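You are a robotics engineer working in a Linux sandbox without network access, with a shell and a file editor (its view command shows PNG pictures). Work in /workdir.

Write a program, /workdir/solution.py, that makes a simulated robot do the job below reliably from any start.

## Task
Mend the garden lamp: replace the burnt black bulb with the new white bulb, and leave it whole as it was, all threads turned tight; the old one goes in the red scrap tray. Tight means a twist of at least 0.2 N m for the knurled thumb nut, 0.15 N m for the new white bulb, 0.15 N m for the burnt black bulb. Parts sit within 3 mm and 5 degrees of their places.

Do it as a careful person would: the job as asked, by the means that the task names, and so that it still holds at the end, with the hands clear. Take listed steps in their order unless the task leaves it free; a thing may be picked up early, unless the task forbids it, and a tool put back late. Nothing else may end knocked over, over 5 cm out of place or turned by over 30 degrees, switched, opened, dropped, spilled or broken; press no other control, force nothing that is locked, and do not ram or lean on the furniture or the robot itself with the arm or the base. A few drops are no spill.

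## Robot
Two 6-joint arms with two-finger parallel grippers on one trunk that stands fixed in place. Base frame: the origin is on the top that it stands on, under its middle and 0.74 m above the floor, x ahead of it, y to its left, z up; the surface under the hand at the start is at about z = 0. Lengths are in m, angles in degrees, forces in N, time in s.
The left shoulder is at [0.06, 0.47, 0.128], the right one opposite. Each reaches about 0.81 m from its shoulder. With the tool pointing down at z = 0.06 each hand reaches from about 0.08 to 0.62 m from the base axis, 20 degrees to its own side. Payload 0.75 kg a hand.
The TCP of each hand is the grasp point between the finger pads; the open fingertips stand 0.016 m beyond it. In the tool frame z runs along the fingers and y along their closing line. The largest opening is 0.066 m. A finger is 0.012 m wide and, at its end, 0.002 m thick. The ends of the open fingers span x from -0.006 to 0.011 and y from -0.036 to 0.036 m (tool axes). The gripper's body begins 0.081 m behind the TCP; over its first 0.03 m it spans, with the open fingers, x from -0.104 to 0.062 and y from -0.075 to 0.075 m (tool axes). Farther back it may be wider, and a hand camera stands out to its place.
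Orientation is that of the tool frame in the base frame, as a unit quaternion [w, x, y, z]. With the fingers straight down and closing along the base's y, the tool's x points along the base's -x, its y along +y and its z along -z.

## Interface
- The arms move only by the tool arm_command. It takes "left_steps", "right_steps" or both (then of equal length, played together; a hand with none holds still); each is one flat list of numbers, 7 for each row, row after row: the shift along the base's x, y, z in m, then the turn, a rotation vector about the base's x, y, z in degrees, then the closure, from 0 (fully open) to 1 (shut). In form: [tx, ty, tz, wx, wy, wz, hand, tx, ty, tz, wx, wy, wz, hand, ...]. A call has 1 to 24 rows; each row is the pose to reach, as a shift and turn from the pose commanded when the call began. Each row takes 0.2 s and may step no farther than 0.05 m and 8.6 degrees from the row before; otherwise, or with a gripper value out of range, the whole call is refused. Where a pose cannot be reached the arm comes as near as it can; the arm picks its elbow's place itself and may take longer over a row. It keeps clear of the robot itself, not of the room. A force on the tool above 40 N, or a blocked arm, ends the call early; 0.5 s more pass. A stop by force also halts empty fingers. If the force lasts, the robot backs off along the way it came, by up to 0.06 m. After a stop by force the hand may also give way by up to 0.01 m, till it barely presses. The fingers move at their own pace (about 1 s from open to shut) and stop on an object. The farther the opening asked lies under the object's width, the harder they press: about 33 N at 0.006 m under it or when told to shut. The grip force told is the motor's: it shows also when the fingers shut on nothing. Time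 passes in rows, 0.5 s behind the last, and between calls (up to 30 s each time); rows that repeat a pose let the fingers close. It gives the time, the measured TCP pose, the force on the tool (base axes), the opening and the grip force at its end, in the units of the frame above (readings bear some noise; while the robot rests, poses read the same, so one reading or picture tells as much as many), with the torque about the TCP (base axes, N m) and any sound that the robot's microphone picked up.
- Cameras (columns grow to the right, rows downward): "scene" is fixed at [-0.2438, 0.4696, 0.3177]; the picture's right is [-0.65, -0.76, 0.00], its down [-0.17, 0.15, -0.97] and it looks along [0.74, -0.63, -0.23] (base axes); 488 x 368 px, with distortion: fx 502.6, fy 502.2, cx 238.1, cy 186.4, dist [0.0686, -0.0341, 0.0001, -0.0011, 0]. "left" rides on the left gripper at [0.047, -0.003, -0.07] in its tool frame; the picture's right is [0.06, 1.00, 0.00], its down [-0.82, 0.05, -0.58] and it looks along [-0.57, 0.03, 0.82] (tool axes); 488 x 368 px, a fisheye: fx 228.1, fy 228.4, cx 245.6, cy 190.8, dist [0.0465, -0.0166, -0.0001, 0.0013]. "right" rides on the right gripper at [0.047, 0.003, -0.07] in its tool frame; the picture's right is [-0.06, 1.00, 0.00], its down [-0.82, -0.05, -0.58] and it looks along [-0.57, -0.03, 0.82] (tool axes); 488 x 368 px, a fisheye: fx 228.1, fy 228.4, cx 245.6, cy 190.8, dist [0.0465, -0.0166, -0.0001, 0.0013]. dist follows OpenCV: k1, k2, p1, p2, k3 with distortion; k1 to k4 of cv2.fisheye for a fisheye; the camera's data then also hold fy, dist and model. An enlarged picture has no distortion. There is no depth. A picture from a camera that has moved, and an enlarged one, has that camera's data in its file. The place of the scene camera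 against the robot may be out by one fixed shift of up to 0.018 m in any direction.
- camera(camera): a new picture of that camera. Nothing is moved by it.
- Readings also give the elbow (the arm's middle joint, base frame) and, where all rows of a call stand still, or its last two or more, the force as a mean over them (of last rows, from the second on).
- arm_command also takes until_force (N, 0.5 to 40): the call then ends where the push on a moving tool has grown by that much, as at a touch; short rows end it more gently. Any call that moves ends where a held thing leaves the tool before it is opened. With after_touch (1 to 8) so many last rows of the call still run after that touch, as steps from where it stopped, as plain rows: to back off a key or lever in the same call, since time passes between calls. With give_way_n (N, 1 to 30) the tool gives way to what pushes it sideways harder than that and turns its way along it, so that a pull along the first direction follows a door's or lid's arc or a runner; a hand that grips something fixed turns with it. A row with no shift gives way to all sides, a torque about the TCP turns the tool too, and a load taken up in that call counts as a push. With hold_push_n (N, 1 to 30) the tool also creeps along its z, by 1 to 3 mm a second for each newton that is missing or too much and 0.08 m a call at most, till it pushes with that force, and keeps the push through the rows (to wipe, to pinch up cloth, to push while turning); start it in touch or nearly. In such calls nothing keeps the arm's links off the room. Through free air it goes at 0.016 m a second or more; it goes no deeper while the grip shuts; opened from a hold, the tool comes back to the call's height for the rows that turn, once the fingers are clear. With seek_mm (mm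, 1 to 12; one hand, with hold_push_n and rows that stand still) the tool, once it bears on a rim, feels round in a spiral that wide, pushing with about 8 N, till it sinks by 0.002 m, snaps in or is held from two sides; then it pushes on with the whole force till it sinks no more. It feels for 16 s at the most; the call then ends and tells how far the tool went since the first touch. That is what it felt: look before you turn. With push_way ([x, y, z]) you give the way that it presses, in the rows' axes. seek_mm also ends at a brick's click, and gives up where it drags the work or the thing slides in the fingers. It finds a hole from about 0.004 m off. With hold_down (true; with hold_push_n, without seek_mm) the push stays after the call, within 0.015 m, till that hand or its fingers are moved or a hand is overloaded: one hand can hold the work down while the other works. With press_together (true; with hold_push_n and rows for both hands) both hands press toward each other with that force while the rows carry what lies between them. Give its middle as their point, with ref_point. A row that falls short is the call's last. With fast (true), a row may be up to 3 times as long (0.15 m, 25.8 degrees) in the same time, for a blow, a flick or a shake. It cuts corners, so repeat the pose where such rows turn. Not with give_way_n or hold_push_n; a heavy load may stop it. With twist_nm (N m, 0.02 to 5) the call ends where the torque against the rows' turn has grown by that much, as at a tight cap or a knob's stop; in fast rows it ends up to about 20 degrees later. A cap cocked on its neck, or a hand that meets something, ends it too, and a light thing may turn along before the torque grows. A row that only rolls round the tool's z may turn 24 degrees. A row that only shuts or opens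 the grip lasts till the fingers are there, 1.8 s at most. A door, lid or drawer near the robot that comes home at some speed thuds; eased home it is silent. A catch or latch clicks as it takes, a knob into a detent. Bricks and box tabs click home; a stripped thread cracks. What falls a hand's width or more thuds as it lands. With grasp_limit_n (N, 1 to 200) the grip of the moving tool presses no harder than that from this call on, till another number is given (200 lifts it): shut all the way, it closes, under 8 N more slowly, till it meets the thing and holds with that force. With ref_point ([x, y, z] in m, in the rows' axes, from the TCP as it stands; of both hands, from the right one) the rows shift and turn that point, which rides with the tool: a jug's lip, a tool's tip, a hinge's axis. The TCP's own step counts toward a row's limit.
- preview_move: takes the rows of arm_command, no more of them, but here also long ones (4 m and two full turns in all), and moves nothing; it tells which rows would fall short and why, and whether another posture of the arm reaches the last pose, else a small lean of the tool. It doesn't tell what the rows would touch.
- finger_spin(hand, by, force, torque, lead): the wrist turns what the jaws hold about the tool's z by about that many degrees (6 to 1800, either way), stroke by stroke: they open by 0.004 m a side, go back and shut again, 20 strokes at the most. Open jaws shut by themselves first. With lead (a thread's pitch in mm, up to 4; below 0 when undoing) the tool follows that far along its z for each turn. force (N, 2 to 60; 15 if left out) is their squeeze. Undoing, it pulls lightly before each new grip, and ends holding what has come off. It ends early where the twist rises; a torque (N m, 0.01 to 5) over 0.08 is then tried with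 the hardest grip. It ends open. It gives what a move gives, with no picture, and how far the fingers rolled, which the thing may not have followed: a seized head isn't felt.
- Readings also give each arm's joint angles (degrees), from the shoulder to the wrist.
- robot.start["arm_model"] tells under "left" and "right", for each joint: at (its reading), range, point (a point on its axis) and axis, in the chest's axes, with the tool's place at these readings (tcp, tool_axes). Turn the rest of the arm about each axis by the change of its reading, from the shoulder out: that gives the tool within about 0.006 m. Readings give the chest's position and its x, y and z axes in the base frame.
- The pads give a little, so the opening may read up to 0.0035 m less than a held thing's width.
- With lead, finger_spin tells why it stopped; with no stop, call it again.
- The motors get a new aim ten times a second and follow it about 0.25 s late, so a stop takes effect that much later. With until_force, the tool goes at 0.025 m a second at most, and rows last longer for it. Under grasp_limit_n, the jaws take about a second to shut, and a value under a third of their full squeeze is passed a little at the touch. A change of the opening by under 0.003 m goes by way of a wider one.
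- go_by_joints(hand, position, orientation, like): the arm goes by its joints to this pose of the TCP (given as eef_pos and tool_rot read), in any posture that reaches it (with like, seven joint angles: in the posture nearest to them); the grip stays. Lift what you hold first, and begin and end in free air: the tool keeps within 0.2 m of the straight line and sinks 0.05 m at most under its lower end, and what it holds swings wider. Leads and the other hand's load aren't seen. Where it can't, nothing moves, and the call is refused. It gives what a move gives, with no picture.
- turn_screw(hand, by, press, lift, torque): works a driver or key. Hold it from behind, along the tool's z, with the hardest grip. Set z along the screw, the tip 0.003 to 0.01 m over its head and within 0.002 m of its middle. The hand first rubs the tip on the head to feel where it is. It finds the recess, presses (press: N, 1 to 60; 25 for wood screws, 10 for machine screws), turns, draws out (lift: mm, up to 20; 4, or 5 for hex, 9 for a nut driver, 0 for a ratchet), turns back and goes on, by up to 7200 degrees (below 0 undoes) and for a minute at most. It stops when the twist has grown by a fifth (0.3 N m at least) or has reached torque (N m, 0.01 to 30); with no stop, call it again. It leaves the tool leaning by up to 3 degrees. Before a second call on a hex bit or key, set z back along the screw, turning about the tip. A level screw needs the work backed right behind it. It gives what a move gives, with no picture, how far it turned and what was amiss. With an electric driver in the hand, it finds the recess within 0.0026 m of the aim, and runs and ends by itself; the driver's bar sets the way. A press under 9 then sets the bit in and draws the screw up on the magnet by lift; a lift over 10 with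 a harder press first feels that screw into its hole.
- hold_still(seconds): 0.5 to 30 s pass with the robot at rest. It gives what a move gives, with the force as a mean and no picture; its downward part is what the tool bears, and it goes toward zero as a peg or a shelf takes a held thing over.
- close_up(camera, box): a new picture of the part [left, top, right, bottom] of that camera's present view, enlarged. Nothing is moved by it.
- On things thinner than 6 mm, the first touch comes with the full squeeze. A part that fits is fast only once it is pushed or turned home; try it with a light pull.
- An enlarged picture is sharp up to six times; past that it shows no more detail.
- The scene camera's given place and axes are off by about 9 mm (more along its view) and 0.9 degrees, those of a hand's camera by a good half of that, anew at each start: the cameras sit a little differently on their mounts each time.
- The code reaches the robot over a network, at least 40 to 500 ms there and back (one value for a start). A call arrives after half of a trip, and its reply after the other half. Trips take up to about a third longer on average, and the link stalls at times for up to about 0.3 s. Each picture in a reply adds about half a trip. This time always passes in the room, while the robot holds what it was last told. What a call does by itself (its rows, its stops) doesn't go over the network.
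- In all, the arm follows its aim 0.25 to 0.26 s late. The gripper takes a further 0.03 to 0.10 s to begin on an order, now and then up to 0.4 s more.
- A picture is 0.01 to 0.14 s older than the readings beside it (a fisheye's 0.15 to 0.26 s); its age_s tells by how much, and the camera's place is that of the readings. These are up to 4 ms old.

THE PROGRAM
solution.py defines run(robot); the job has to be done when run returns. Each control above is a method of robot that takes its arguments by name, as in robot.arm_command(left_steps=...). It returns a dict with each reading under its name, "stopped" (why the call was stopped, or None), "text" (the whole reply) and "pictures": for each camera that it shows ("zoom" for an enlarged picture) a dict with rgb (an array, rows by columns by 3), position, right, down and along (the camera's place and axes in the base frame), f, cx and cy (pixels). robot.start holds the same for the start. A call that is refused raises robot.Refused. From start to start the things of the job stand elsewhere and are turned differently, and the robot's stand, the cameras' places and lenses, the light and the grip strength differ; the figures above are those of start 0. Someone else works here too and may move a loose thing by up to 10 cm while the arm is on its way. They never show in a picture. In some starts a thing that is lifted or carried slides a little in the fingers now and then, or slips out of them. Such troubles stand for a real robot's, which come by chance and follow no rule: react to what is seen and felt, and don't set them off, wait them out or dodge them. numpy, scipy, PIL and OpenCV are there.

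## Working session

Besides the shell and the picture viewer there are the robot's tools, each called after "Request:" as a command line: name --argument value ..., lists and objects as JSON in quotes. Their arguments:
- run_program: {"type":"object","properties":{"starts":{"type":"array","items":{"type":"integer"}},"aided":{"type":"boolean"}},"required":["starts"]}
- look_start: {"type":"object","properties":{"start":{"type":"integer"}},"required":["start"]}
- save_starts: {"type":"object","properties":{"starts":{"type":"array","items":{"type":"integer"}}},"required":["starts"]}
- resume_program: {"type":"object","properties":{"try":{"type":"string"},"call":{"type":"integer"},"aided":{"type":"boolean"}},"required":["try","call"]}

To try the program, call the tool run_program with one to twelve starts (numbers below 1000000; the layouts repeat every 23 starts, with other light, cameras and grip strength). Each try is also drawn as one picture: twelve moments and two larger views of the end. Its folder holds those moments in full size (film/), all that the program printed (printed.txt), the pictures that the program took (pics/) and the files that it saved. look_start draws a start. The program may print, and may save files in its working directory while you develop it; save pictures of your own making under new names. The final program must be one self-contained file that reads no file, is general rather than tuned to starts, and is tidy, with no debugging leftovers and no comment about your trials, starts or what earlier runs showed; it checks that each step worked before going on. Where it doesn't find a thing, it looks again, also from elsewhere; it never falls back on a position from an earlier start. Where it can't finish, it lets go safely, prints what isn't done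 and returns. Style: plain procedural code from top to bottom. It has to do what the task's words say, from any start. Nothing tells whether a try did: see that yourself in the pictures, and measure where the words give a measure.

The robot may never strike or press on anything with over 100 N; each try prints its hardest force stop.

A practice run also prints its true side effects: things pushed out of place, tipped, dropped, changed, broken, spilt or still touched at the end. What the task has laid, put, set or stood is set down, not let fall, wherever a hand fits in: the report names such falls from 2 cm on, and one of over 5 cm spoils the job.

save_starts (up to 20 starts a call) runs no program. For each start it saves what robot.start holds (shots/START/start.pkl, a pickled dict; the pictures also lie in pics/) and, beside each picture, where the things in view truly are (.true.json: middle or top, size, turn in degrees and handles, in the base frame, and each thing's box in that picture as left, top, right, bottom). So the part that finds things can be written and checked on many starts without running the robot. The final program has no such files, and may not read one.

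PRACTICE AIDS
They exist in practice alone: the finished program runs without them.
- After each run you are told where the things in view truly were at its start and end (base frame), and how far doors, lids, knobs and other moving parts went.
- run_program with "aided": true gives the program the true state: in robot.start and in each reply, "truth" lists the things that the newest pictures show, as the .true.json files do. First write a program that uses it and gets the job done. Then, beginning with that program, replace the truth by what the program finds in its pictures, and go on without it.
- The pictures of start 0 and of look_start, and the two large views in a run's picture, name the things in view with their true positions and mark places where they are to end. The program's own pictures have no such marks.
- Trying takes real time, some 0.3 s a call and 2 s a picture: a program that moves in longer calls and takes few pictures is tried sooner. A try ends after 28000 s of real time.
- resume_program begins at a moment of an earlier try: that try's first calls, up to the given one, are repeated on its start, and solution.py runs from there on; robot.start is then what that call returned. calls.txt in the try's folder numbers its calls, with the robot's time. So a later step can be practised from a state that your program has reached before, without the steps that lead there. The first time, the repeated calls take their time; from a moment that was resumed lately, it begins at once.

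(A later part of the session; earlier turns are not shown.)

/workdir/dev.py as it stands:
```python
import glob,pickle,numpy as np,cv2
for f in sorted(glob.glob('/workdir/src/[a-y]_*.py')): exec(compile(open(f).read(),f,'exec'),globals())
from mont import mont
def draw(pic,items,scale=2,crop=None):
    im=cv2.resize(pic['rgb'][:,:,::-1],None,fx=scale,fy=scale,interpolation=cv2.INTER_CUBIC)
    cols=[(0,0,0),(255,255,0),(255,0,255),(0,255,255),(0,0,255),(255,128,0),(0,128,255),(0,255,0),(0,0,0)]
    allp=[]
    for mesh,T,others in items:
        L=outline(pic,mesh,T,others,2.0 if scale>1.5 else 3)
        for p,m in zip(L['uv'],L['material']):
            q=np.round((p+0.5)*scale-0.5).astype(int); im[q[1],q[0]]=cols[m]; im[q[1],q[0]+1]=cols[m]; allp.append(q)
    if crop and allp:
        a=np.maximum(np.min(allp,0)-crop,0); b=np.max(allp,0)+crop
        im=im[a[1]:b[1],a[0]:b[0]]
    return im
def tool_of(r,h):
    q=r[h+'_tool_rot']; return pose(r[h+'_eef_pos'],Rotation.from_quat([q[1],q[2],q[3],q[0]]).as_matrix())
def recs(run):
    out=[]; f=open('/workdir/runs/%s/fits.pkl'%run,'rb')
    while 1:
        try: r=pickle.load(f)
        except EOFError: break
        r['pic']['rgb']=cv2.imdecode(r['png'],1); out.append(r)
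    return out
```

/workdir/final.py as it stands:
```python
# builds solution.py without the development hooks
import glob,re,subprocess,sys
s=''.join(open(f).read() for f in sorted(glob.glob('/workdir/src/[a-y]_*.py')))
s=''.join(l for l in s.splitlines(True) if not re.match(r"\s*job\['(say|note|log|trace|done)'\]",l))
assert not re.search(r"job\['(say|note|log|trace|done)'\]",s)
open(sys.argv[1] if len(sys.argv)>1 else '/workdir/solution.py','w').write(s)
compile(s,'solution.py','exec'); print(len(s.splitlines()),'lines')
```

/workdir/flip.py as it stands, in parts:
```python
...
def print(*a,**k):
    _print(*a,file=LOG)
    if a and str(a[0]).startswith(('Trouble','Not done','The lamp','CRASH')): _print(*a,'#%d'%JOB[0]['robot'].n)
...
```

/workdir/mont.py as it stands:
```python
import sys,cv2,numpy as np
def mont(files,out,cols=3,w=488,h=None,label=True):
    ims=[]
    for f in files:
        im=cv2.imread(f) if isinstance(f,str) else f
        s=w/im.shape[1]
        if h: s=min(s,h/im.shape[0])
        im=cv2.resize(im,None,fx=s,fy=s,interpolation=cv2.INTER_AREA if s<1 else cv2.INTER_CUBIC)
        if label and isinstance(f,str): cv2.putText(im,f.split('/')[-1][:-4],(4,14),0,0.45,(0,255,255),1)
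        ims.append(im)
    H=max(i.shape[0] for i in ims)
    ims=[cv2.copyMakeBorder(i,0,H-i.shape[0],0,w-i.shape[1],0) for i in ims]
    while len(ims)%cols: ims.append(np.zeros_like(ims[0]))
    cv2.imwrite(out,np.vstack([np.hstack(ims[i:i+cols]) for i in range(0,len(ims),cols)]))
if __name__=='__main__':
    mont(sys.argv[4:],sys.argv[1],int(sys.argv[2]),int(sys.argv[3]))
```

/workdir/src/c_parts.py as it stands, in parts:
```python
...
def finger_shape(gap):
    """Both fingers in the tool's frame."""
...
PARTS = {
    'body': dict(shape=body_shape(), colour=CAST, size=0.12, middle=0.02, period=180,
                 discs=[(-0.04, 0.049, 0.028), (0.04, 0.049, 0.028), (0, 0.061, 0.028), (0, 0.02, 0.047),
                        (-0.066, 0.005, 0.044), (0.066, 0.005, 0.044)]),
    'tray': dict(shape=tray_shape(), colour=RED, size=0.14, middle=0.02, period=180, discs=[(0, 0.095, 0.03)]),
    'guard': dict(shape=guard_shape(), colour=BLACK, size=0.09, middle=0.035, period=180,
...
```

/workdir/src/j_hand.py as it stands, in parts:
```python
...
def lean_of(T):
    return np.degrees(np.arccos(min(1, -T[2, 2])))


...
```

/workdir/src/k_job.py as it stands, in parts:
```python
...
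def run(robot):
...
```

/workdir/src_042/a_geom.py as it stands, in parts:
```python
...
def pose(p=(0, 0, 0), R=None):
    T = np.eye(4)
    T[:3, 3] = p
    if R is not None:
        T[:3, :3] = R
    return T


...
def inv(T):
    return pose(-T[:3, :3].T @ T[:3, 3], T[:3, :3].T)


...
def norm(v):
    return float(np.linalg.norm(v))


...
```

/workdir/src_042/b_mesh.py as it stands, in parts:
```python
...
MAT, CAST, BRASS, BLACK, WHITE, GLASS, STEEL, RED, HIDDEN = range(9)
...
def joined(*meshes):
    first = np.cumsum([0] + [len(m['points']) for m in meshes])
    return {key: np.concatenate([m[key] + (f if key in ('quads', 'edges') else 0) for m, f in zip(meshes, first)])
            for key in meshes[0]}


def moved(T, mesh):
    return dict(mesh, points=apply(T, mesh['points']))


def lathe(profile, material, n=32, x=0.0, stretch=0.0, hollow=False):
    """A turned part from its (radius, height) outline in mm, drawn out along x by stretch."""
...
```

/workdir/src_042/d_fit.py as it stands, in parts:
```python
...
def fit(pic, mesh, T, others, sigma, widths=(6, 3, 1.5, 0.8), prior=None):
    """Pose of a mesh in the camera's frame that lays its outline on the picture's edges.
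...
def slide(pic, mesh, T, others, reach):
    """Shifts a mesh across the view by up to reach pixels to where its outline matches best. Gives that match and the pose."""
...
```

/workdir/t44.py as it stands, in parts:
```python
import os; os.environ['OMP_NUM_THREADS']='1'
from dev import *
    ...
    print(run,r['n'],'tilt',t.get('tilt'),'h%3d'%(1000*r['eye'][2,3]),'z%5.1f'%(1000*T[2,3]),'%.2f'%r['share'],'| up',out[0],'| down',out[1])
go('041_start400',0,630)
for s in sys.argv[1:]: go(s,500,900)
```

Request:
run_program --starts '[400,402,405,409]' --aided true

```text
start 400: the program ran to its end; ended at 993 s after 644 calls; force stops 47, the hardest at 52 N; side effects: none; picture: runs/042_start400/film.png
truly, at the start (base frame, m): cast lamp body middle [0.307, -0.108, 0.024], turned -113.0 degrees; lamp glass middle [0.3, -0.106, 0.064], turned -113.0 degrees; wire lamp guard middle [0.3, -0.106, 0.078], turned -113.0 degrees; new white bulb middle [0.162, -0.005, 0.038], turned -98.0 degrees; knurled thumb nut middle [0.326, -0.045, 0.04], turned -113.0 degrees; knurled thumb nut middle [0.274, -0.167, 0.04], turned -113.0 degrees; burnt black bulb middle [0.3, -0.106, 0.059], turned -113.0 degrees; red scrap tray top [0.32, -0.37, 0.004], turned -90.0 degrees; bulb block middle [0.33, 0.145, 0.014], turned -90.0 degrees; leaflet middle [0.513, -0.106, 0.133], turned -89.0 degrees; red scrap tray middle [0.32, -0.37, 0.015], turned -90.0 degrees; blue cartridge fuse middle [0.38, 0.322, 0.03], turned -90.0 degrees; green cartridge fuse middle [0.38, 0.363, 0.03], turned -90.0 degrees; porcelain screw cap middle [0.293, 0.393, 0.019], turned -90.0 degrees; grey cartridge fuse middle [0.38, 0.404, 0.03], turned -90.0 degrees; fuse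 rack middle [0.38, 0.404, 0.015], turned -90.0 degrees
truly, at the end (base frame, m): 
Trouble while trying to mend: the nut a has fallen #230
Trouble while trying to mend: the hand could not be brought round the upturned nut a #312
Trouble while trying to mend: the hand could not be brought round the upturned nut a #397
Trouble while trying to mend: the hand could not be brought round the upturned nut a #470
Trouble while trying to mend: the hand could not be brought round the upturned nut a #559
Trouble while trying to mend: the hand could not be brought round the upturned nut a #642
Not done: mend; take the hands away #644
steps 4 calls 644 sim 992.9 real 1529

start 402: the program ran to its end; ended at 1119 s after 690 calls; force stops 0; side effects: none; picture: runs/042_start402/film.png
truly, at the start (base frame, m): cast lamp body middle [0.351, -0.029, 0.024], turned -56.0 degrees; lamp glass middle [0.346, -0.034, 0.064], turned -56.0 degrees; wire lamp guard middle [0.346, -0.034, 0.078], turned -56.0 degrees; new white bulb middle [0.248, 0.129, 0.038], turned -29.0 degrees; knurled thumb nut middle [0.309, 0.021, 0.04], turned -56.0 degrees; knurled thumb nut middle [0.383, -0.088, 0.04], turned -56.0 degrees; burnt black bulb middle [0.346, -0.034, 0.059], turned -56.0 degrees; red scrap tray top [0.32, -0.32, 0.004], turned -90.0 degrees; red scrap tray middle [0.32, -0.32, 0.015], turned -90.0 degrees; bulb block middle [0.33, 0.195, 0.014], turned -90.0 degrees; leaflet middle [0.597, 0.013, 0.133], turned -90.0 degrees; blue cartridge fuse middle [0.38, 0.372, 0.03], turned -90.0 degrees; green cartridge fuse middle [0.38, 0.413, 0.03], turned -90.0 degrees; porcelain screw cap middle [0.293, 0.443, 0.019], turned -90.0 degrees
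truly, at the end (base frame, m): cast lamp body middle [0.351, -0.03, 0.024], turned -56.0 degrees; lamp glass middle [0.346, -0.034, 0.064], turned -56.0 degrees; wire lamp guard middle [0.345, -0.034, 0.078], turned -56.0 degrees; new white bulb middle [0.248, 0.129, 0.038], turned -29.0 degrees; knurled thumb nut middle [0.309, 0.021, 0.04], turned -56.0 degrees; knurled thumb nut middle [0.477, -0.311, 0.008], turned 21.0 degrees; burnt black bulb middle [0.346, -0.034, 0.059], turned -56.0 degrees; red scrap tray top [0.32, -0.32, 0.004], turned -90.0 degrees; porcelain screw cap middle [0.293, 0.443, 0.019], turned -90.0 degrees; porcelain screw cap middle [0.225, 0.477, 0.019], turned -90.0 degrees; porcelain screw cap middle [0.293, 0.511, 0.019], turned -90.0 degrees; grey cartridge fuse middle [0.38, 0.454, 0.03], turned -90.0 degrees; green cartridge fuse middle [0.38, 0.413, 0.03], turned -90.0 degrees; yellow cartridge fuse middle [0.38, 0.495, 0.03], turned -90.0 degrees; blue cartridge fuse middle [0.38, 0.372, 0.03], turned -90.0 degrees; fuse rack middle [0.38, 0.454, 0.015], turned -90.0 degrees
Trouble while trying to mend: the nut a has fallen #208
Trouble while trying to mend: the hand could not be brought round the upturned nut a #307
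Trouble while trying to mend: the hand could not be brought round the upturned nut a #411
Trouble while trying to mend: the hand could not be brought round the upturned nut a #507
Trouble while trying to mend: the hand could not be brought round the upturned nut a #598
Trouble while trying to mend: the hand could not be brought round the upturned nut a #687
Not done: mend; take the hands away #690
steps 4 calls 690 sim 1119.2 real 1559

start 405: the program ran to its end; ended at 1041 s after 667 calls; force stops 1, the hardest at 40 N; side effects: none; picture: runs/042_start405/film.png
truly, at the start (base frame, m): cast lamp body middle [0.277, -0.077, 0.024], turned -63.0 degrees; lamp glass middle [0.271, -0.081, 0.064], turned -63.0 degrees; wire lamp guard middle [0.271, -0.081, 0.078], turned -63.0 degrees; new white bulb middle [0.41, -0.027, 0.038], turned -105.0 degrees; knurled thumb nut middle [0.241, -0.022, 0.04], turned -63.0 degrees; knurled thumb nut middle [0.302, -0.14, 0.04], turned -63.0 degrees; burnt black bulb middle [0.271, -0.081, 0.059], turned -63.0 degrees; red scrap tray top [0.32, -0.32, 0.004], turned -90.0 degrees; red scrap tray middle [0.32, -0.32, 0.015], turned -90.0 degrees; bulb block middle [0.33, 0.195, 0.014], turned -90.0 degrees; leaflet middle [0.592, 0.002, 0.133], turned -96.0 degrees; blue cartridge fuse middle [0.38, 0.372, 0.03], turned -90.0 degrees
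truly, at the end (base frame, m): cast lamp body middle [0.277, -0.078, 0.024], turned -63.0 degrees; lamp glass middle [0.271, -0.081, 0.064], turned -63.0 degrees; wire lamp guard middle [0.271, -0.081, 0.078], turned -63.0 degrees; new white bulb middle [0.41, -0.027, 0.038], turned -105.0 degrees; knurled thumb nut middle [0.241, -0.022, 0.04], turned -63.0 degrees; knurled thumb nut middle [0.473, -0.276, 0.008], turned -51.0 degrees; burnt black bulb middle [0.271, -0.081, 0.059], turned -63.0 degrees; red scrap tray top [0.32, -0.32, 0.004], turned -90.0 degrees; porcelain screw cap middle [0.293, 0.443, 0.019], turned -90.0 degrees; porcelain screw cap middle [0.225, 0.477, 0.019], turned -90.0 degrees; porcelain screw cap middle [0.293, 0.511, 0.019], turned -90.0 degrees; grey cartridge fuse middle [0.38, 0.454, 0.03], turned -90.0 degrees; green cartridge fuse middle [0.38, 0.413, 0.03], turned -90.0 degrees; porcelain screw cap middle [0.225, 0.545, 0.019], turned -90.0 degrees; yellow cartridge fuse middle [0.38, 0.495, 0.03], turned -90.0 degrees; blue cartridge fuse middle [0.38, 0.372, 0.03], turned -90.0 degrees
Trouble while trying to mend: the nut a has fallen #214
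Trouble while trying to mend: the hand could not be brought round the upturned nut a #307
Trouble while trying to mend: the hand could not be brought round the upturned nut a #393
Trouble while trying to mend: the hand could not be brought round the upturned nut a #483
Trouble while trying to mend: the hand could not be brought round the upturned nut a #570
Trouble while trying to mend: the hand could not be brought round the upturned nut a #664
Not done: mend; take the hands away #667
steps 4 calls 667 sim 1041.3 real 1456

start 409: the program ran to its end; ended at 316 s after 173 calls; force stops 0; side effects: gl nut is still touched; picture: runs/042_start409/film.png
truly, at the start (base frame, m): cast lamp body middle [0.193, 0.066, 0.024], turned -110.0 degrees; lamp glass middle [0.186, 0.067, 0.064], turned -110.0 degrees; wire lamp guard middle [0.186, 0.067, 0.078], turned -110.0 degrees; new white bulb middle [0.329, -0.082, 0.038], turned -63.0 degrees; knurled thumb nut middle [0.209, 0.129, 0.04], turned -110.0 degrees; knurled thumb nut middle [0.163, 0.005, 0.04], turned -110.0 degrees; burnt black bulb middle [0.186, 0.067, 0.059], turned -110.0 degrees; red scrap tray top [0.32, -0.32, 0.004], turned -90.0 degrees; bulb block middle [0.33, 0.195, 0.014], turned -90.0 degrees; leaflet middle [0.528, -0.033, 0.133], turned -95.0 degrees; red scrap tray middle [0.32, -0.32, 0.015], turned -90.0 degrees; blue cartridge fuse middle [0.38, 0.372, 0.03], turned -90.0 degrees; green cartridge fuse middle [0.38, 0.413, 0.03], turned -90.0 degrees; porcelain screw cap middle [0.293, 0.443, 0.019], turned -90.0 degrees; grey cartridge fuse middle [0.38, 0.454, 0.03], turned -90.0 degrees; fuse rack middle [0.38, 0.454, 0.015], turned -90.0 degrees
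truly, at the end (base frame, m): cast lamp body middle [0.193, 0.066, 0.024], turned -111.0 degrees; lamp glass middle [0.186, 0.067, 0.064], turned -110.0 degrees; wire lamp guard middle [0.186, 0.067, 0.078], turned -111.0 degrees; new white bulb middle [0.329, -0.082, 0.038], turned -63.0 degrees; knurled thumb nut middle [0.221, 0.21, 0.022], turned 16.0 degrees; knurled thumb nut middle [0.163, 0.006, 0.04], turned -111.0 degrees; burnt black bulb middle [0.186, 0.067, 0.059], turned -111.0 degrees; red scrap tray top [0.32, -0.32, 0.004], turned -90.0 degrees; bulb block middle [0.33, 0.195, 0.014], turned -90.0 degrees; porcelain screw cap middle [0.293, 0.443, 0.019], turned -90.0 degrees; red scrap tray middle [0.32, -0.32, 0.015], turned -90.0 degrees; fuse rack middle [0.38, 0.454, 0.015], turned -90.0 degrees; porcelain screw cap middle [0.293, 0.511, 0.019], turned -90.0 degrees; yellow cartridge fuse middle [0.38, 0.495, 0.03], turned -90.0 degrees; porcelain screw cap middle [0.225, 0.545, 0.019], turned -90.0 degrees; red cartridge fuse middle [0.38, 0.536, 0.03], turned -90.0 degrees
CRASH   File "solution.py", line 553, in cheapest
    raise Trouble(failure)
<run_path>.Trouble: there is no room for the nut a

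During handling of the above exception, another exception occurred:

Traceback (most recent call last):
  File "solution.py", line 1940, in run
    try: _run(Spy(robot))
         ~~~~^^^^^^^^^^^^
  File "solution.py", line 1858, in run
    if not succeeds(job, *step):
           ~~~~~~~~^^^^^^^^^^^^
  File "solution.py", line 1847, in succeeds
    step(job, *arguments)
    ~~~~^^^^^^^^^^^^^^^^^
  File "solution.py", line 1974, in once
    except Trouble as t: raise KeyError(t)
                         ^^^^^^^^^^^^^^^^^
KeyError: Trouble('there is no room for the nut a')
 #173
steps 2 calls 173 sim 315.7 real 573
```

```bash
cd /workdir && python3 final.py >/dev/null; for s in 400 402 405; do echo "== $s"; grep "^TIP\|^SEARCH\|^SEEN\|  lie \|set_down" runs/042_start$s/log.txt | head -13 | cut -c1-150; done; awk '/^BACK/{c++} c==1' runs/042_start402/log.txt | head -42 | cut -c1-150
```

```text
== 400
   set_down nut a -0.0005 #146 t306
   set_down nut a -0.0046 #178 t353
TIP1 fallen nut a:table[137.9,-156.9,-1.7] y18 nut[138,-159,13] y107 t90 nut[275,-166,40] y-112 t0
SEARCH False fallen nut a:table[140.0,-160.9,0.0] y15 nut[139,-161,13] y107 t90 nut[275,-166,40] y-112 t0
SEARCH False fallen nut a:table[140.0,-160.9,0.0] y15 nut[139,-161,13] y107 t90 nut[275,-166,40] y-112 t0
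SEEN fallen nut a:table[138.0,-160.0,0.7] y15 nut[139,-161,13] y107 t90 nut[275,-166,40] y-112 t0
SEEN fallen nut a:table[137.8,-159.2,0.9] y16 nut[139,-161,13] y107 t90 nut[275,-166,40] y-112 t0
SEEN fallen nut a:table[137.2,-157.5,0.3] y16 nut[138,-159,13] y106 t90 nut[275,-166,40] y-112 t0
SEEN fallen nut a:table[138.2,-156.9,0.4] y18 nut[138,-158,13] y106 t90 nut[275,-166,40] y-112 t0
   set_down fallen nut a -0.0064 #220 t406
TIP2 nut a:table[188.4,-190.6,0.0] y0 nut[186,-190,8] y49 t180 nut[275,-166,40] y-112 t0
   lie nut a 0.6556 {'nut a': np.float64(0.66), 'upturned nut a': np.float64(0.97), 'fallen nut a': np.float64(0.65)} #230 t418
   lie upturned nut a 0.5648 {'nut a': np.float64(0.39), 'upturned nut a': np.float64(0.56), 'fallen nut a': np.float64(0.44)} #239 t439
== 402
   set_down nut a -0.0011 #128 t251
   set_down nut a -0.0063 #158 t293
TIP1 fallen nut a:table[460.7,-231.9,-1.2] y119 nut[309,21,40] y-56 t0 nut[459,-232,13] y30 t90
SEARCH True fallen nut a:table[461.4,-233.8,-1.8] y119 nut[309,21,40] y-56 t0 nut[459,-232,13] y30 t90
SEARCH False fallen nut a:table[459.3,-230.4,0.0] y119 nut[309,21,40] y-56 t0 nut[459,-232,13] y30 t90
SEEN fallen nut a:table[460.4,-231.2,-0.5] y119 nut[309,21,40] y-56 t0 nut[459,-232,13] y30 t90
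SEEN fallen nut a:table[461.5,-230.9,1.0] y118 nut[309,21,40] y-56 t0 nut[459,-232,13] y30 t90
SEEN fallen nut a:table[461.5,-232.0,-0.5] y119 nut[309,21,40] y-56 t0 nut[459,-232,13] y30 t90
   set_down fallen nut a -0.0065 #198 t348
TIP2 nut a:table[481.1,-312.3,0.0] y0 nut[309,21,40] y-56 t0 nut[478,-311,8] y21 t180
   lie nut a 0.6484 {'nut a': np.float64(0.65), 'upturned nut a': np.float64(0.78), 'fallen nut a': np.float64(0.61)} #208 t361
   lie upturned nut a 0.5432 {'nut a': np.float64(0.34), 'upturned nut a': np.float64(0.54), 'fallen nut a': np.float64(0.39)} #216 t379
   lie upturned nut a 0.3956 {'nut a': np.float64(0.18), 'upturned nut a': np.float64(0.4), 'fallen nut a': np.float64(0.29)} #220 t383
== 405
   set_down nut a -0.0003 #132 t255
   set_down nut a -0.0057 #164 t298
TIP1 fallen nut a:table[450.5,-231.8,-1.7] y119 nut[241,-22,40] y-63 t0 nut[448,-226,13] y-149 t90
SEARCH False fallen nut a:table[449.5,-230.0,0.0] y120 nut[241,-22,40] y-63 t0 nut[448,-226,13] y-149 t90
SEARCH False fallen nut a:table[449.5,-230.0,0.0] y120 nut[241,-22,40] y-63 t0 nut[448,-226,13] y-149 t90
SEEN fallen nut a:table[449.2,-231.8,0.1] y120 nut[241,-22,40] y-63 t0 nut[448,-226,13] y-149 t90
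SEEN fallen nut a:table[451.5,-230.6,0.3] y119 nut[241,-22,40] y-63 t0 nut[448,-226,13] y-149 t90
SEEN fallen nut a:table[451.3,-232.0,-0.6] y119 nut[241,-22,40] y-63 t0 nut[448,-226,13] y-149 t90
   set_down fallen nut a -0.006 #203 t355
TIP2 nut a:table[481.8,-282.0,0.0] y0 nut[241,-22,40] y-63 t0 nut[479,-275,8] y-62 t180
   lie nut a 0.6471 {'nut a': np.float64(0.65), 'upturned nut a': np.float64(0.83), 'fallen nut a': np.float64(0.54)} #214 t367
   lie upturned nut a 0.6201 {'nut a': np.float64(0.33), 'upturned nut a': np.float64(0.62), 'fallen nut a': np.float64(0.38)} #223 t387
   lie upturned nut a 0.5683 {'nut a': np.float64(0.36), 'upturned nut a': np.float64(0.57), 'fallen nut a': np.float64(0.38)} #238 t412
BACK body:lamp[345.0,-32.6,0.1] y-55 guard:lamp[345.0,-32.6,29.1] y-55 glass:lamp[345.0,-32.6,21.1] y-55 nut b:lamp[308.1,22.1,33.1] y-55 old bulb:lam
    fit #212 upturned nut a 1.00 32
      lower [0.1, -0.5, -10.3, 0.0, 0.1, -0.0]
      lower [0.0, -0.5, -4.2, 0.2, -0.1, -0.2]
      lower [1.3, 0.5, 0.6, 0.6, -0.4, -0.0]
    fit #216 upturned nut a 0.64 67
   lie upturned nut a 0.5432 {'nut a': np.float64(0.34), 'upturned nut a': np.float64(0.54), 'fallen nut a': np.float64(0.39)} #216 t379
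      lower [3.1, 1.3, -17.8, 0.5, -0.4, -0.1]
      lower [2.1, 0.4, -9.2, 0.8, -0.2, -0.3]
      lower [-0.1, 0.7, -4.0, 0.8, 0.2, 0.1]
      lower [-0.9, -0.4, 0.2, 1.1, 0.5, -0.1]
    fit #220 upturned nut a 0.55 74
   lie upturned nut a 0.3956 {'nut a': np.float64(0.18), 'upturned nut a': np.float64(0.4), 'fallen nut a': np.float64(0.29)} #220 t383
      lower [-0.6, -1.6, -7.4, 1.0, 0.6, -0.1]
      lower [-0.3, -1.4, -5.3, 0.8, 0.5, -0.2]
    fit #223 upturned nut a 0.52 81
    fit #226 search upturned nut a 1.00 36
    fit #229 upturned nut a 1.00 32
      lower [0.9, -0.4, -11.6, -0.1, -0.0, -0.4]
      lower [0.6, -0.0, -4.2, 0.1, -0.4, -0.1]
      lower [0.4, 0.7, -0.6, 0.5, -0.4, -0.1]
    fit #233 upturned nut a 0.69 67
   lie upturned nut a 0.6058 {'nut a': np.float64(0.48), 'upturned nut a': np.float64(0.61), 'fallen nut a': np.float64(0.41)} #233 t405
      lower [1.3, 2.6, -18.3, 0.5, -0.4, -0.2]
      lower [-0.2, 1.9, -9.3, 0.7, 0.0, -0.2]
      lower [-0.5, -1.0, -5.6, 0.8, -0.3, 0.2]
      lower [-0.1, -0.1, -0.2, 0.8, -0.4, -0.1]
    fit #237 upturned nut a 0.52 75
    fit #240 search upturned nut a 1.00 36
    fit #243 upturned nut a 0.94 32
      lower [2.0, 0.6, -11.7, -0.0, -0.3, 0.1]
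      lower [-1.4, -0.3, -6.7, 0.5, 0.7, 0.1]
      lower [2.1, 0.2, 2.2, 0.8, -0.2, -0.3]
    fit #247 upturned nut a 0.64 67
   lie upturned nut a 0.5607 {'nut a': np.float64(0.41), 'upturned nut a': np.float64(0.56), 'fallen nut a': np.float64(0.38)} #247 t429
      lower [3.3, 1.5, -15.8, 0.7, -0.1, -0.2]
      lower [1.6, 0.1, -7.8, 0.8, 0.2, -0.1]
      lower [-0.5, 0.8, -1.8, 1.1, 0.8, -0.0]
      lower [0.0, 1.0, -0.6, 1.1, 0.7, 0.0]
    fit #251 upturned nut a 0.59 75
   lie upturned nut a 0.4129 {'nut a': np.float64(0.17), 'upturned nut a': np.float64(0.41), 'fallen nut a': np.float64(0.28)} #251 t433
      lower [-0.8, -2.4, -7.2, 1.1, 0.7, -0.0]
```

```bash
cd /workdir && python3 mont.py /tmp/m.png 4 400 $(ls runs/042_start402/o0*nuta.jpg | awk -F'/o' '{n=substr($2,1,4)+0; if(n>=150 && n<=250) print}' | head -16)
```

```text
(no output)
```

View /tmp/m.png

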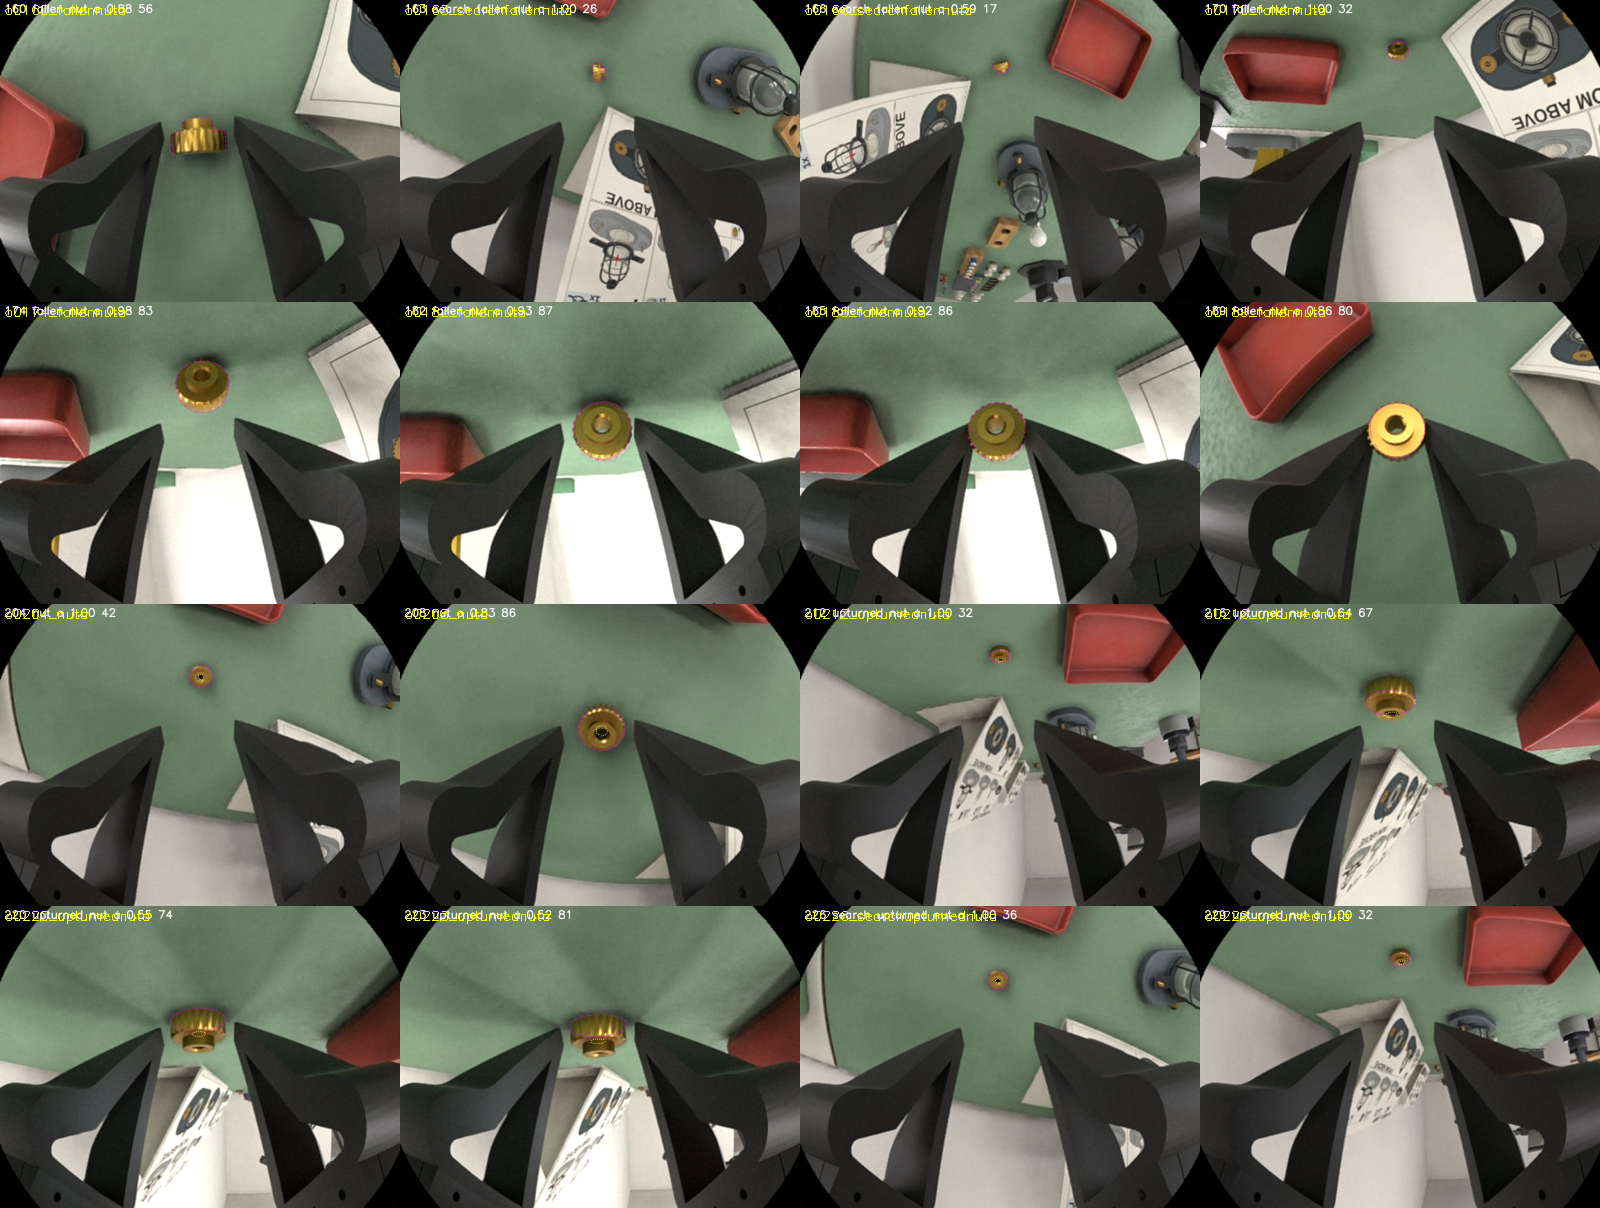

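```bash
cd /workdir && tail -12 runs/042_start409/log.txt | head -0; grep -v "lower \[" runs/042_start409/log.txt | grep -B8 CRASH | cut -c1-140; awk '/set_down fallen/{exit} {a[NR]=$0} END{for(i=NR-9;i<=NR;i++) print a[i]}' runs/042_start402/log.txt | cut -c1-100; grep -h "search fallen" runs/042_start40*/log.txt; cat > t46.py <<'EOF'
import os; os.environ['OMP_NUM_THREADS']='1'
from dev import *
import sys
np.set_printoptions(suppress=True,precision=1,linewidth=170)
hole=lathe([(3.15,15),(3.15,15.1)],BLACK,12)
body=[(12.65,0),(12.65,8.9),(7.2,8.9),(7.2,15)]
SH={'brass+hole':joined(lathe(body,BRASS,24),hole),'brass':lathe(body,BRASS,24),'up':PARTS['nut a']['shape']}
def go(run,lo,hi):
  for r in recs(run):
    nm=r['tag'].replace('search ','')
    if 'nut a' not in nm or 'fallen' in nm or not lo<=r['n']<=hi: continue
    T=r['eye']@r['T']
    if nm not in r['parts'] or r['parts'][nm][0]!='table' : continue
    t=min([t for t in r['truth'] if t['name']=='knurled thumb nut' and 'centre' in t],key=lambda t:norm(np.array(t['centre'][:2])-T[:2,3]))
    pic=dict(r['pic']); pic['rgb']=pic['rgb'].astype(np.float32)
    others=[moved(inv(r['mount']),finger_shape(r['gap']))]
    out=[]; p=np.r_[t['centre'][:2],0]
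    for k,sh in SH.items():
        S=slide(pic,sh,inv(r['eye'])@pose(p),others,14)[1]
        f=fit(pic,sh,S,others,[0.3,0.3,0.01,3,3,3],(4,2,1.2,0.8))
        out.append('%s %.2f %.2f %s'%(k,f['share'],f['even'],1000*((r['eye']@f['T'])[:3,3]-p)))
    print(run[-3:],r['n'],'t%d'%t.get('tilt'),'h%3d'%(1000*r['eye'][2,3]),'l%d'%lean_of(r['eye']@inv(r['mount'])),' | '.join(out))
go('042_start402',200,235); go('042_start400',222,262); go('042_start405',205,240); go('041_start400',560,612); go('041_start405',575,592); go('039_start119',680,692)
EOF
python3 t46.py
```

```text
   lie nut a 0.7608 {'nut a': np.float64(0.76), 'upturned nut a': np.float64(0.53), 'fallen nut a': np.float64(0.63)} #150 t283
    fit #155 nut a 0.50 72
    fit #158 search nut a 1.00 36
    fit #161 nut a 0.75 32
    fit #165 nut a 0.80 74
    fit #170 nut a 0.60 73
   lie nut a 0.6193 {'nut a': np.float64(0.62), 'upturned nut a': np.float64(0.66), 'fallen nut a': np.float64(0.43)} #170 t312
    fit #173 nut a 0.65 86
CRASH   File "solution.py", line 553, in cheapest
      lower [0.1, 1.5, -22.4, -0.0, 0.2, -0.4]
      lower [0.3, 1.5, -18.6, 0.0, 0.0, -0.4]
      lower [1.8, 1.6, -13.7, 0.2, -0.8, -0.1]
      lower [1.8, 1.6, -11.8, 0.2, -0.8, -0.1]
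      lower [1.3, 1.5, -9.3, 0.3, -0.8, 0.2]
      lower [0.6, 1.3, -6.2, 0.2, -0.6, 0.2]
      lower [-0.5, 1.2, -3.3, 0.3, -0.4, 0.3]
      lower [-0.5, 1.2, -0.9, 0.4, -0.5, 0.4]
      lower [-0.2, 1.4, 0.5, 0.5, -0.5, 0.5]

    fit #183 search fallen nut a 1.00 18
    fit #186 search fallen nut a 0.78 18
    fit #186 search fallen nut a 0.41 17
    fit #186 search fallen nut a 0.00 7
    fit #163 search fallen nut a 1.00 26
    fit #166 search fallen nut a 0.59 17
    fit #169 search fallen nut a 1.00 25
    fit #169 search fallen nut a 0.25 12
    fit #169 search fallen nut a 0.00 10
    fit #172 search fallen nut a 0.76 17
    fit #172 search fallen nut a 0.38 13
402 204 t180 h230 l0 brass+hole 1.00 1.00 [ 1.2  0.1 -0.4] | brass 1.00 1.00 [ 1.4  0.2 -0.5] | up 1.00 1.00 [ 0.3 -0.1 -2.1]
402 208 t180 h101 l0 brass+hole 0.72 0.67 [ 1.2  1.1 -0.7] | brass 0.78 0.78 [ 1.4  1.2 -0.8] | up 0.83 0.65 [ 0.8  1.  -6.2]
402 212 t180 h176 l45 brass+hole 0.86 0.81 [-1.3  1.4 -1.3] | brass 0.90 0.90 [-1.3  1.3 -0.9] | up 0.81 0.60 [-2.2 -2.7 -3.9]
402 216 t180 h 53 l44 brass+hole 0.88 0.72 [ 0.4  2.2 -0.8] | brass 0.99 0.99 [ 0.4  2.2 -0.7] | up 0.58 0.50 [ 0.   0.6 -5.9]
402 220 t180 h 36 l44 brass+hole 0.81 0.59 [ 1.   2.6 -0.7] | brass 0.95 0.95 [ 1.   2.5 -0.6] | up 0.29 0.34 [ 0.5  1.1 -1.9]
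402 223 t180 h 32 l45 brass+hole 0.83 0.61 [ 0.8  2.1 -0.4] | brass 0.92 0.92 [ 0.8  2.2 -0.5] | up 0.40 0.30 [ 0.6  0.7 -6. ]
402 226 t180 h264 l0 brass+hole 1.00 1.00 [ 0.4 -0.5 -0.2] | brass 1.00 1.00 [ 0.6 -0.4 -0.2] | up 1.00 1.00 [-0.3 -0.7 -1.4]
402 229 t180 h174 l45 brass+hole 0.86 0.81 [-0.1  0.3 -1.7] | brass 0.90 0.90 [-0.1  0.4 -1.4] | up 0.82 0.65 [-0.8 -3.6 -4.5]
402 233 t180 h 54 l44 brass+hole 0.88 0.70 [ 0.8  2.5 -0.3] | brass 0.99 0.99 [ 0.8  2.4 -0.2] | up 0.59 0.52 [ 0.5  0.9 -5.4]
400 226 t180 h237 l0 brass+hole 1.00 1.00 [ 0.4  4.2 -0.7] | brass 1.00 1.00 [ 0.3  4.4 -0.7] | up 1.00 1.00 [ 1.1  3.  -1.7]
400 230 t180 h113 l0 brass+hole 0.67 0.69 [2.  2.7 0.3] | brass 0.76 0.76 [ 1.5  3.4 -0.7] | up 0.84 0.68 [ 2.2  2.3 -5.1]
400 235 t180 h174 l45 brass+hole 0.91 0.85 [2.  0.6 0.1] | brass 0.96 0.96 [2.1 0.6 0.5] | up 0.81 0.64 [-2.5  0.5 -2.7]
400 239 t180 h 57 l44 brass+hole 0.84 0.61 [2.4 2.7 1.1] | brass 1.00 1.00 [2.3 2.7 1.2] | up 0.50 0.39 [ 0.3  2.6 -4. ]
400 244 t180 h 38 l44 brass+hole 0.81 0.56 [3.1 2.8 0.8] | brass 0.89 0.89 [3.1 2.9 0.8] | up 0.34 0.41 [-2.2  6.6 -6. ]
400 247 t180 h 36 l45 brass+hole 0.81 0.65 [3.8 2.9 0.6] | brass 0.92 0.92 [3.5 2.8 0.8] | up 0.22 0.18 [-2.5 -0.7 -8.4]
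400 251 t180 h 35 l45 brass+hole 0.87 0.70 [3.  2.8 0.7] | brass 0.92 0.92 [2.9 2.8 0.8] | up 0.24 0.30 [-1.   3.2 -6.3]
400 254 t180 h274 l0 brass+hole 1.00 1.00 [1.2 2.4 0.1] | brass 1.00 1.00 [1.3 2.5 0. ] | up 1.00 1.00 [ 0.7  1.6 -0.9]
400 257 t180 h175 l45 brass+hole 0.91 0.85 [ 1.5  0.6 -0.4] | brass 0.93 0.93 [ 1.5  0.5 -0. ] | up 0.81 0.60 [-2.5  0.4 -3.2]
400 262 t180 h 55 l44 brass+hole 0.86 0.64 [2.4 2.7 0.7] | brass 0.99 0.99 [2.3 2.7 0.8] | up 0.54 0.42 [ 0.4  2.6 -4.5]
405 209 t180 h235 l0 brass+hole 1.00 1.00 [ 0.3 -7.2  0.7] | brass 1.00 1.00 [ 0.4 -7.3  0.7] | up 1.00 1.00 [-0.3 -6.6 -1. ]
405 214 t180 h108 l0 brass+hole 0.67 0.65 [-0.3 -4.2  0.4] | brass 0.73 0.73 [ 0.5 -4.9 -0.9] | up 0.82 0.63 [-0.3 -4.2 -5.6]
405 219 t180 h177 l44 brass+hole 0.97 0.93 [-3.2 -4.6 -4.8] | brass 0.97 0.97 [-3.  -4.7 -4.3] | up 0.81 0.60 [-1.8 -7.8 -7.6]
405 223 t180 h 55 l44 brass+hole 0.90 0.75 [-0.8 -5.2 -1.8] | brass 1.00 1.00 [-0.8 -5.3 -1.8] | up 0.59 0.51 [-0.7 -5.9 -7.5]
405 228 t180 h 35 l44 brass+hole 0.74 0.58 [-0.9 -4.8 -2.5] | brass 0.91 0.91 [-0.8 -5.2 -2.3] | up 0.33 0.40 [-2.8 -0.7 -4.9]
405 231 t180 h272 l0 brass+hole 1.00 1.00 [-0.5 -6.9 -0.5] | brass 1.00 1.00 [-0.3 -6.9 -0.6] | up 1.00 1.00 [-1.2 -7.2 -1.8]
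405 234 t180 h175 l45 brass+hole 0.97 0.98 [-2.9 -4.9 -5.4] | brass 0.97 0.97 [-2.8 -5.  -4.9] | up 0.81 0.60 [-1.5 -8.  -8.2]
405 238 t180 h 55 l44 brass+hole 0.86 0.71 [-0.9 -5.2 -2.1] | brass 0.99 0.99 [-0.9 -5.3 -2. ] | up 0.58 0.50 [-0.6 -6.1 -7.6]
400 566 t0 h240 l0 brass+hole 0.91 0.85 [-1.5 -0.6  0.2] | brass 1.00 1.00 [-1.6 -0.4  0.2] | up 1.00 1.00 [-1.2 -1.9 -0.9]
400 570 t0 h113 l0 brass+hole 0.72 0.58 [ 0.2 -0.9  4.2] | brass 0.85 0.85 [ 0.2 -0.8  4. ] | up 1.00 1.00 [ 0.2 -1.5 -1.1]
400 574 t0 h 96 l0 brass+hole 0.77 0.60 [0.1 0.2 5.1] | brass 0.93 0.93 [0.1 0.2 5.1] | up 0.94 0.96 [ 0.3 -0.1 -0.6]
400 585 t180 h277 l0 brass+hole 0.77 0.83 [-1.7 -0.5 -1.1] | brass 0.92 0.92 [-1.8  0.5 -1.1] | up 0.90 0.80 [-1.2 -2.8 -2. ]
400 588 t180 h236 l0 brass+hole 1.00 1.00 [-0.4 -1.6 -1.6] | brass 1.00 1.00 [-0.5 -1.5 -1.7] | up 0.97 0.95 [ 0.4 -2.5 -2.9]
400 592 t180 h110 l0 brass+hole 0.72 0.66 [ 0.3  0.4 -0.4] | brass 0.82 0.82 [ 0.1  0.5 -0.4] | up 0.86 0.71 [ 0.6 -0.2 -5.5]
400 610 t180 h 92 l1 brass+hole 0.74 0.65 [ 0.3  1.5 -1.1] | brass 0.86 0.86 [ 0.3  1.6 -1. ] | up 0.72 0.56 [ 0.7  1.1 -6.5]
405 580 t0 h231 l0 brass+hole 1.00 1.00 [-0.1 -2.4  0.3] | brass 1.00 1.00 [ 0.1 -2.2  0.4] | up 1.00 1.00 [-0.9 -3.1 -1. ]
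405 585 t0 h108 l0 brass+hole 0.61 0.52 [1.1 0.  0.4] | brass 0.70 0.70 [1.  0.1 0.4] | up 0.99 0.98 [-1.7 -2.4 -0.4]
405 590 t0 h 90 l0 brass+hole 0.78 0.66 [-1.3 -2.   4.8] | brass 0.59 0.59 [ 2.6  0.9 -1.1] | up 0.93 0.93 [-1.5 -2.1 -1. ]
```

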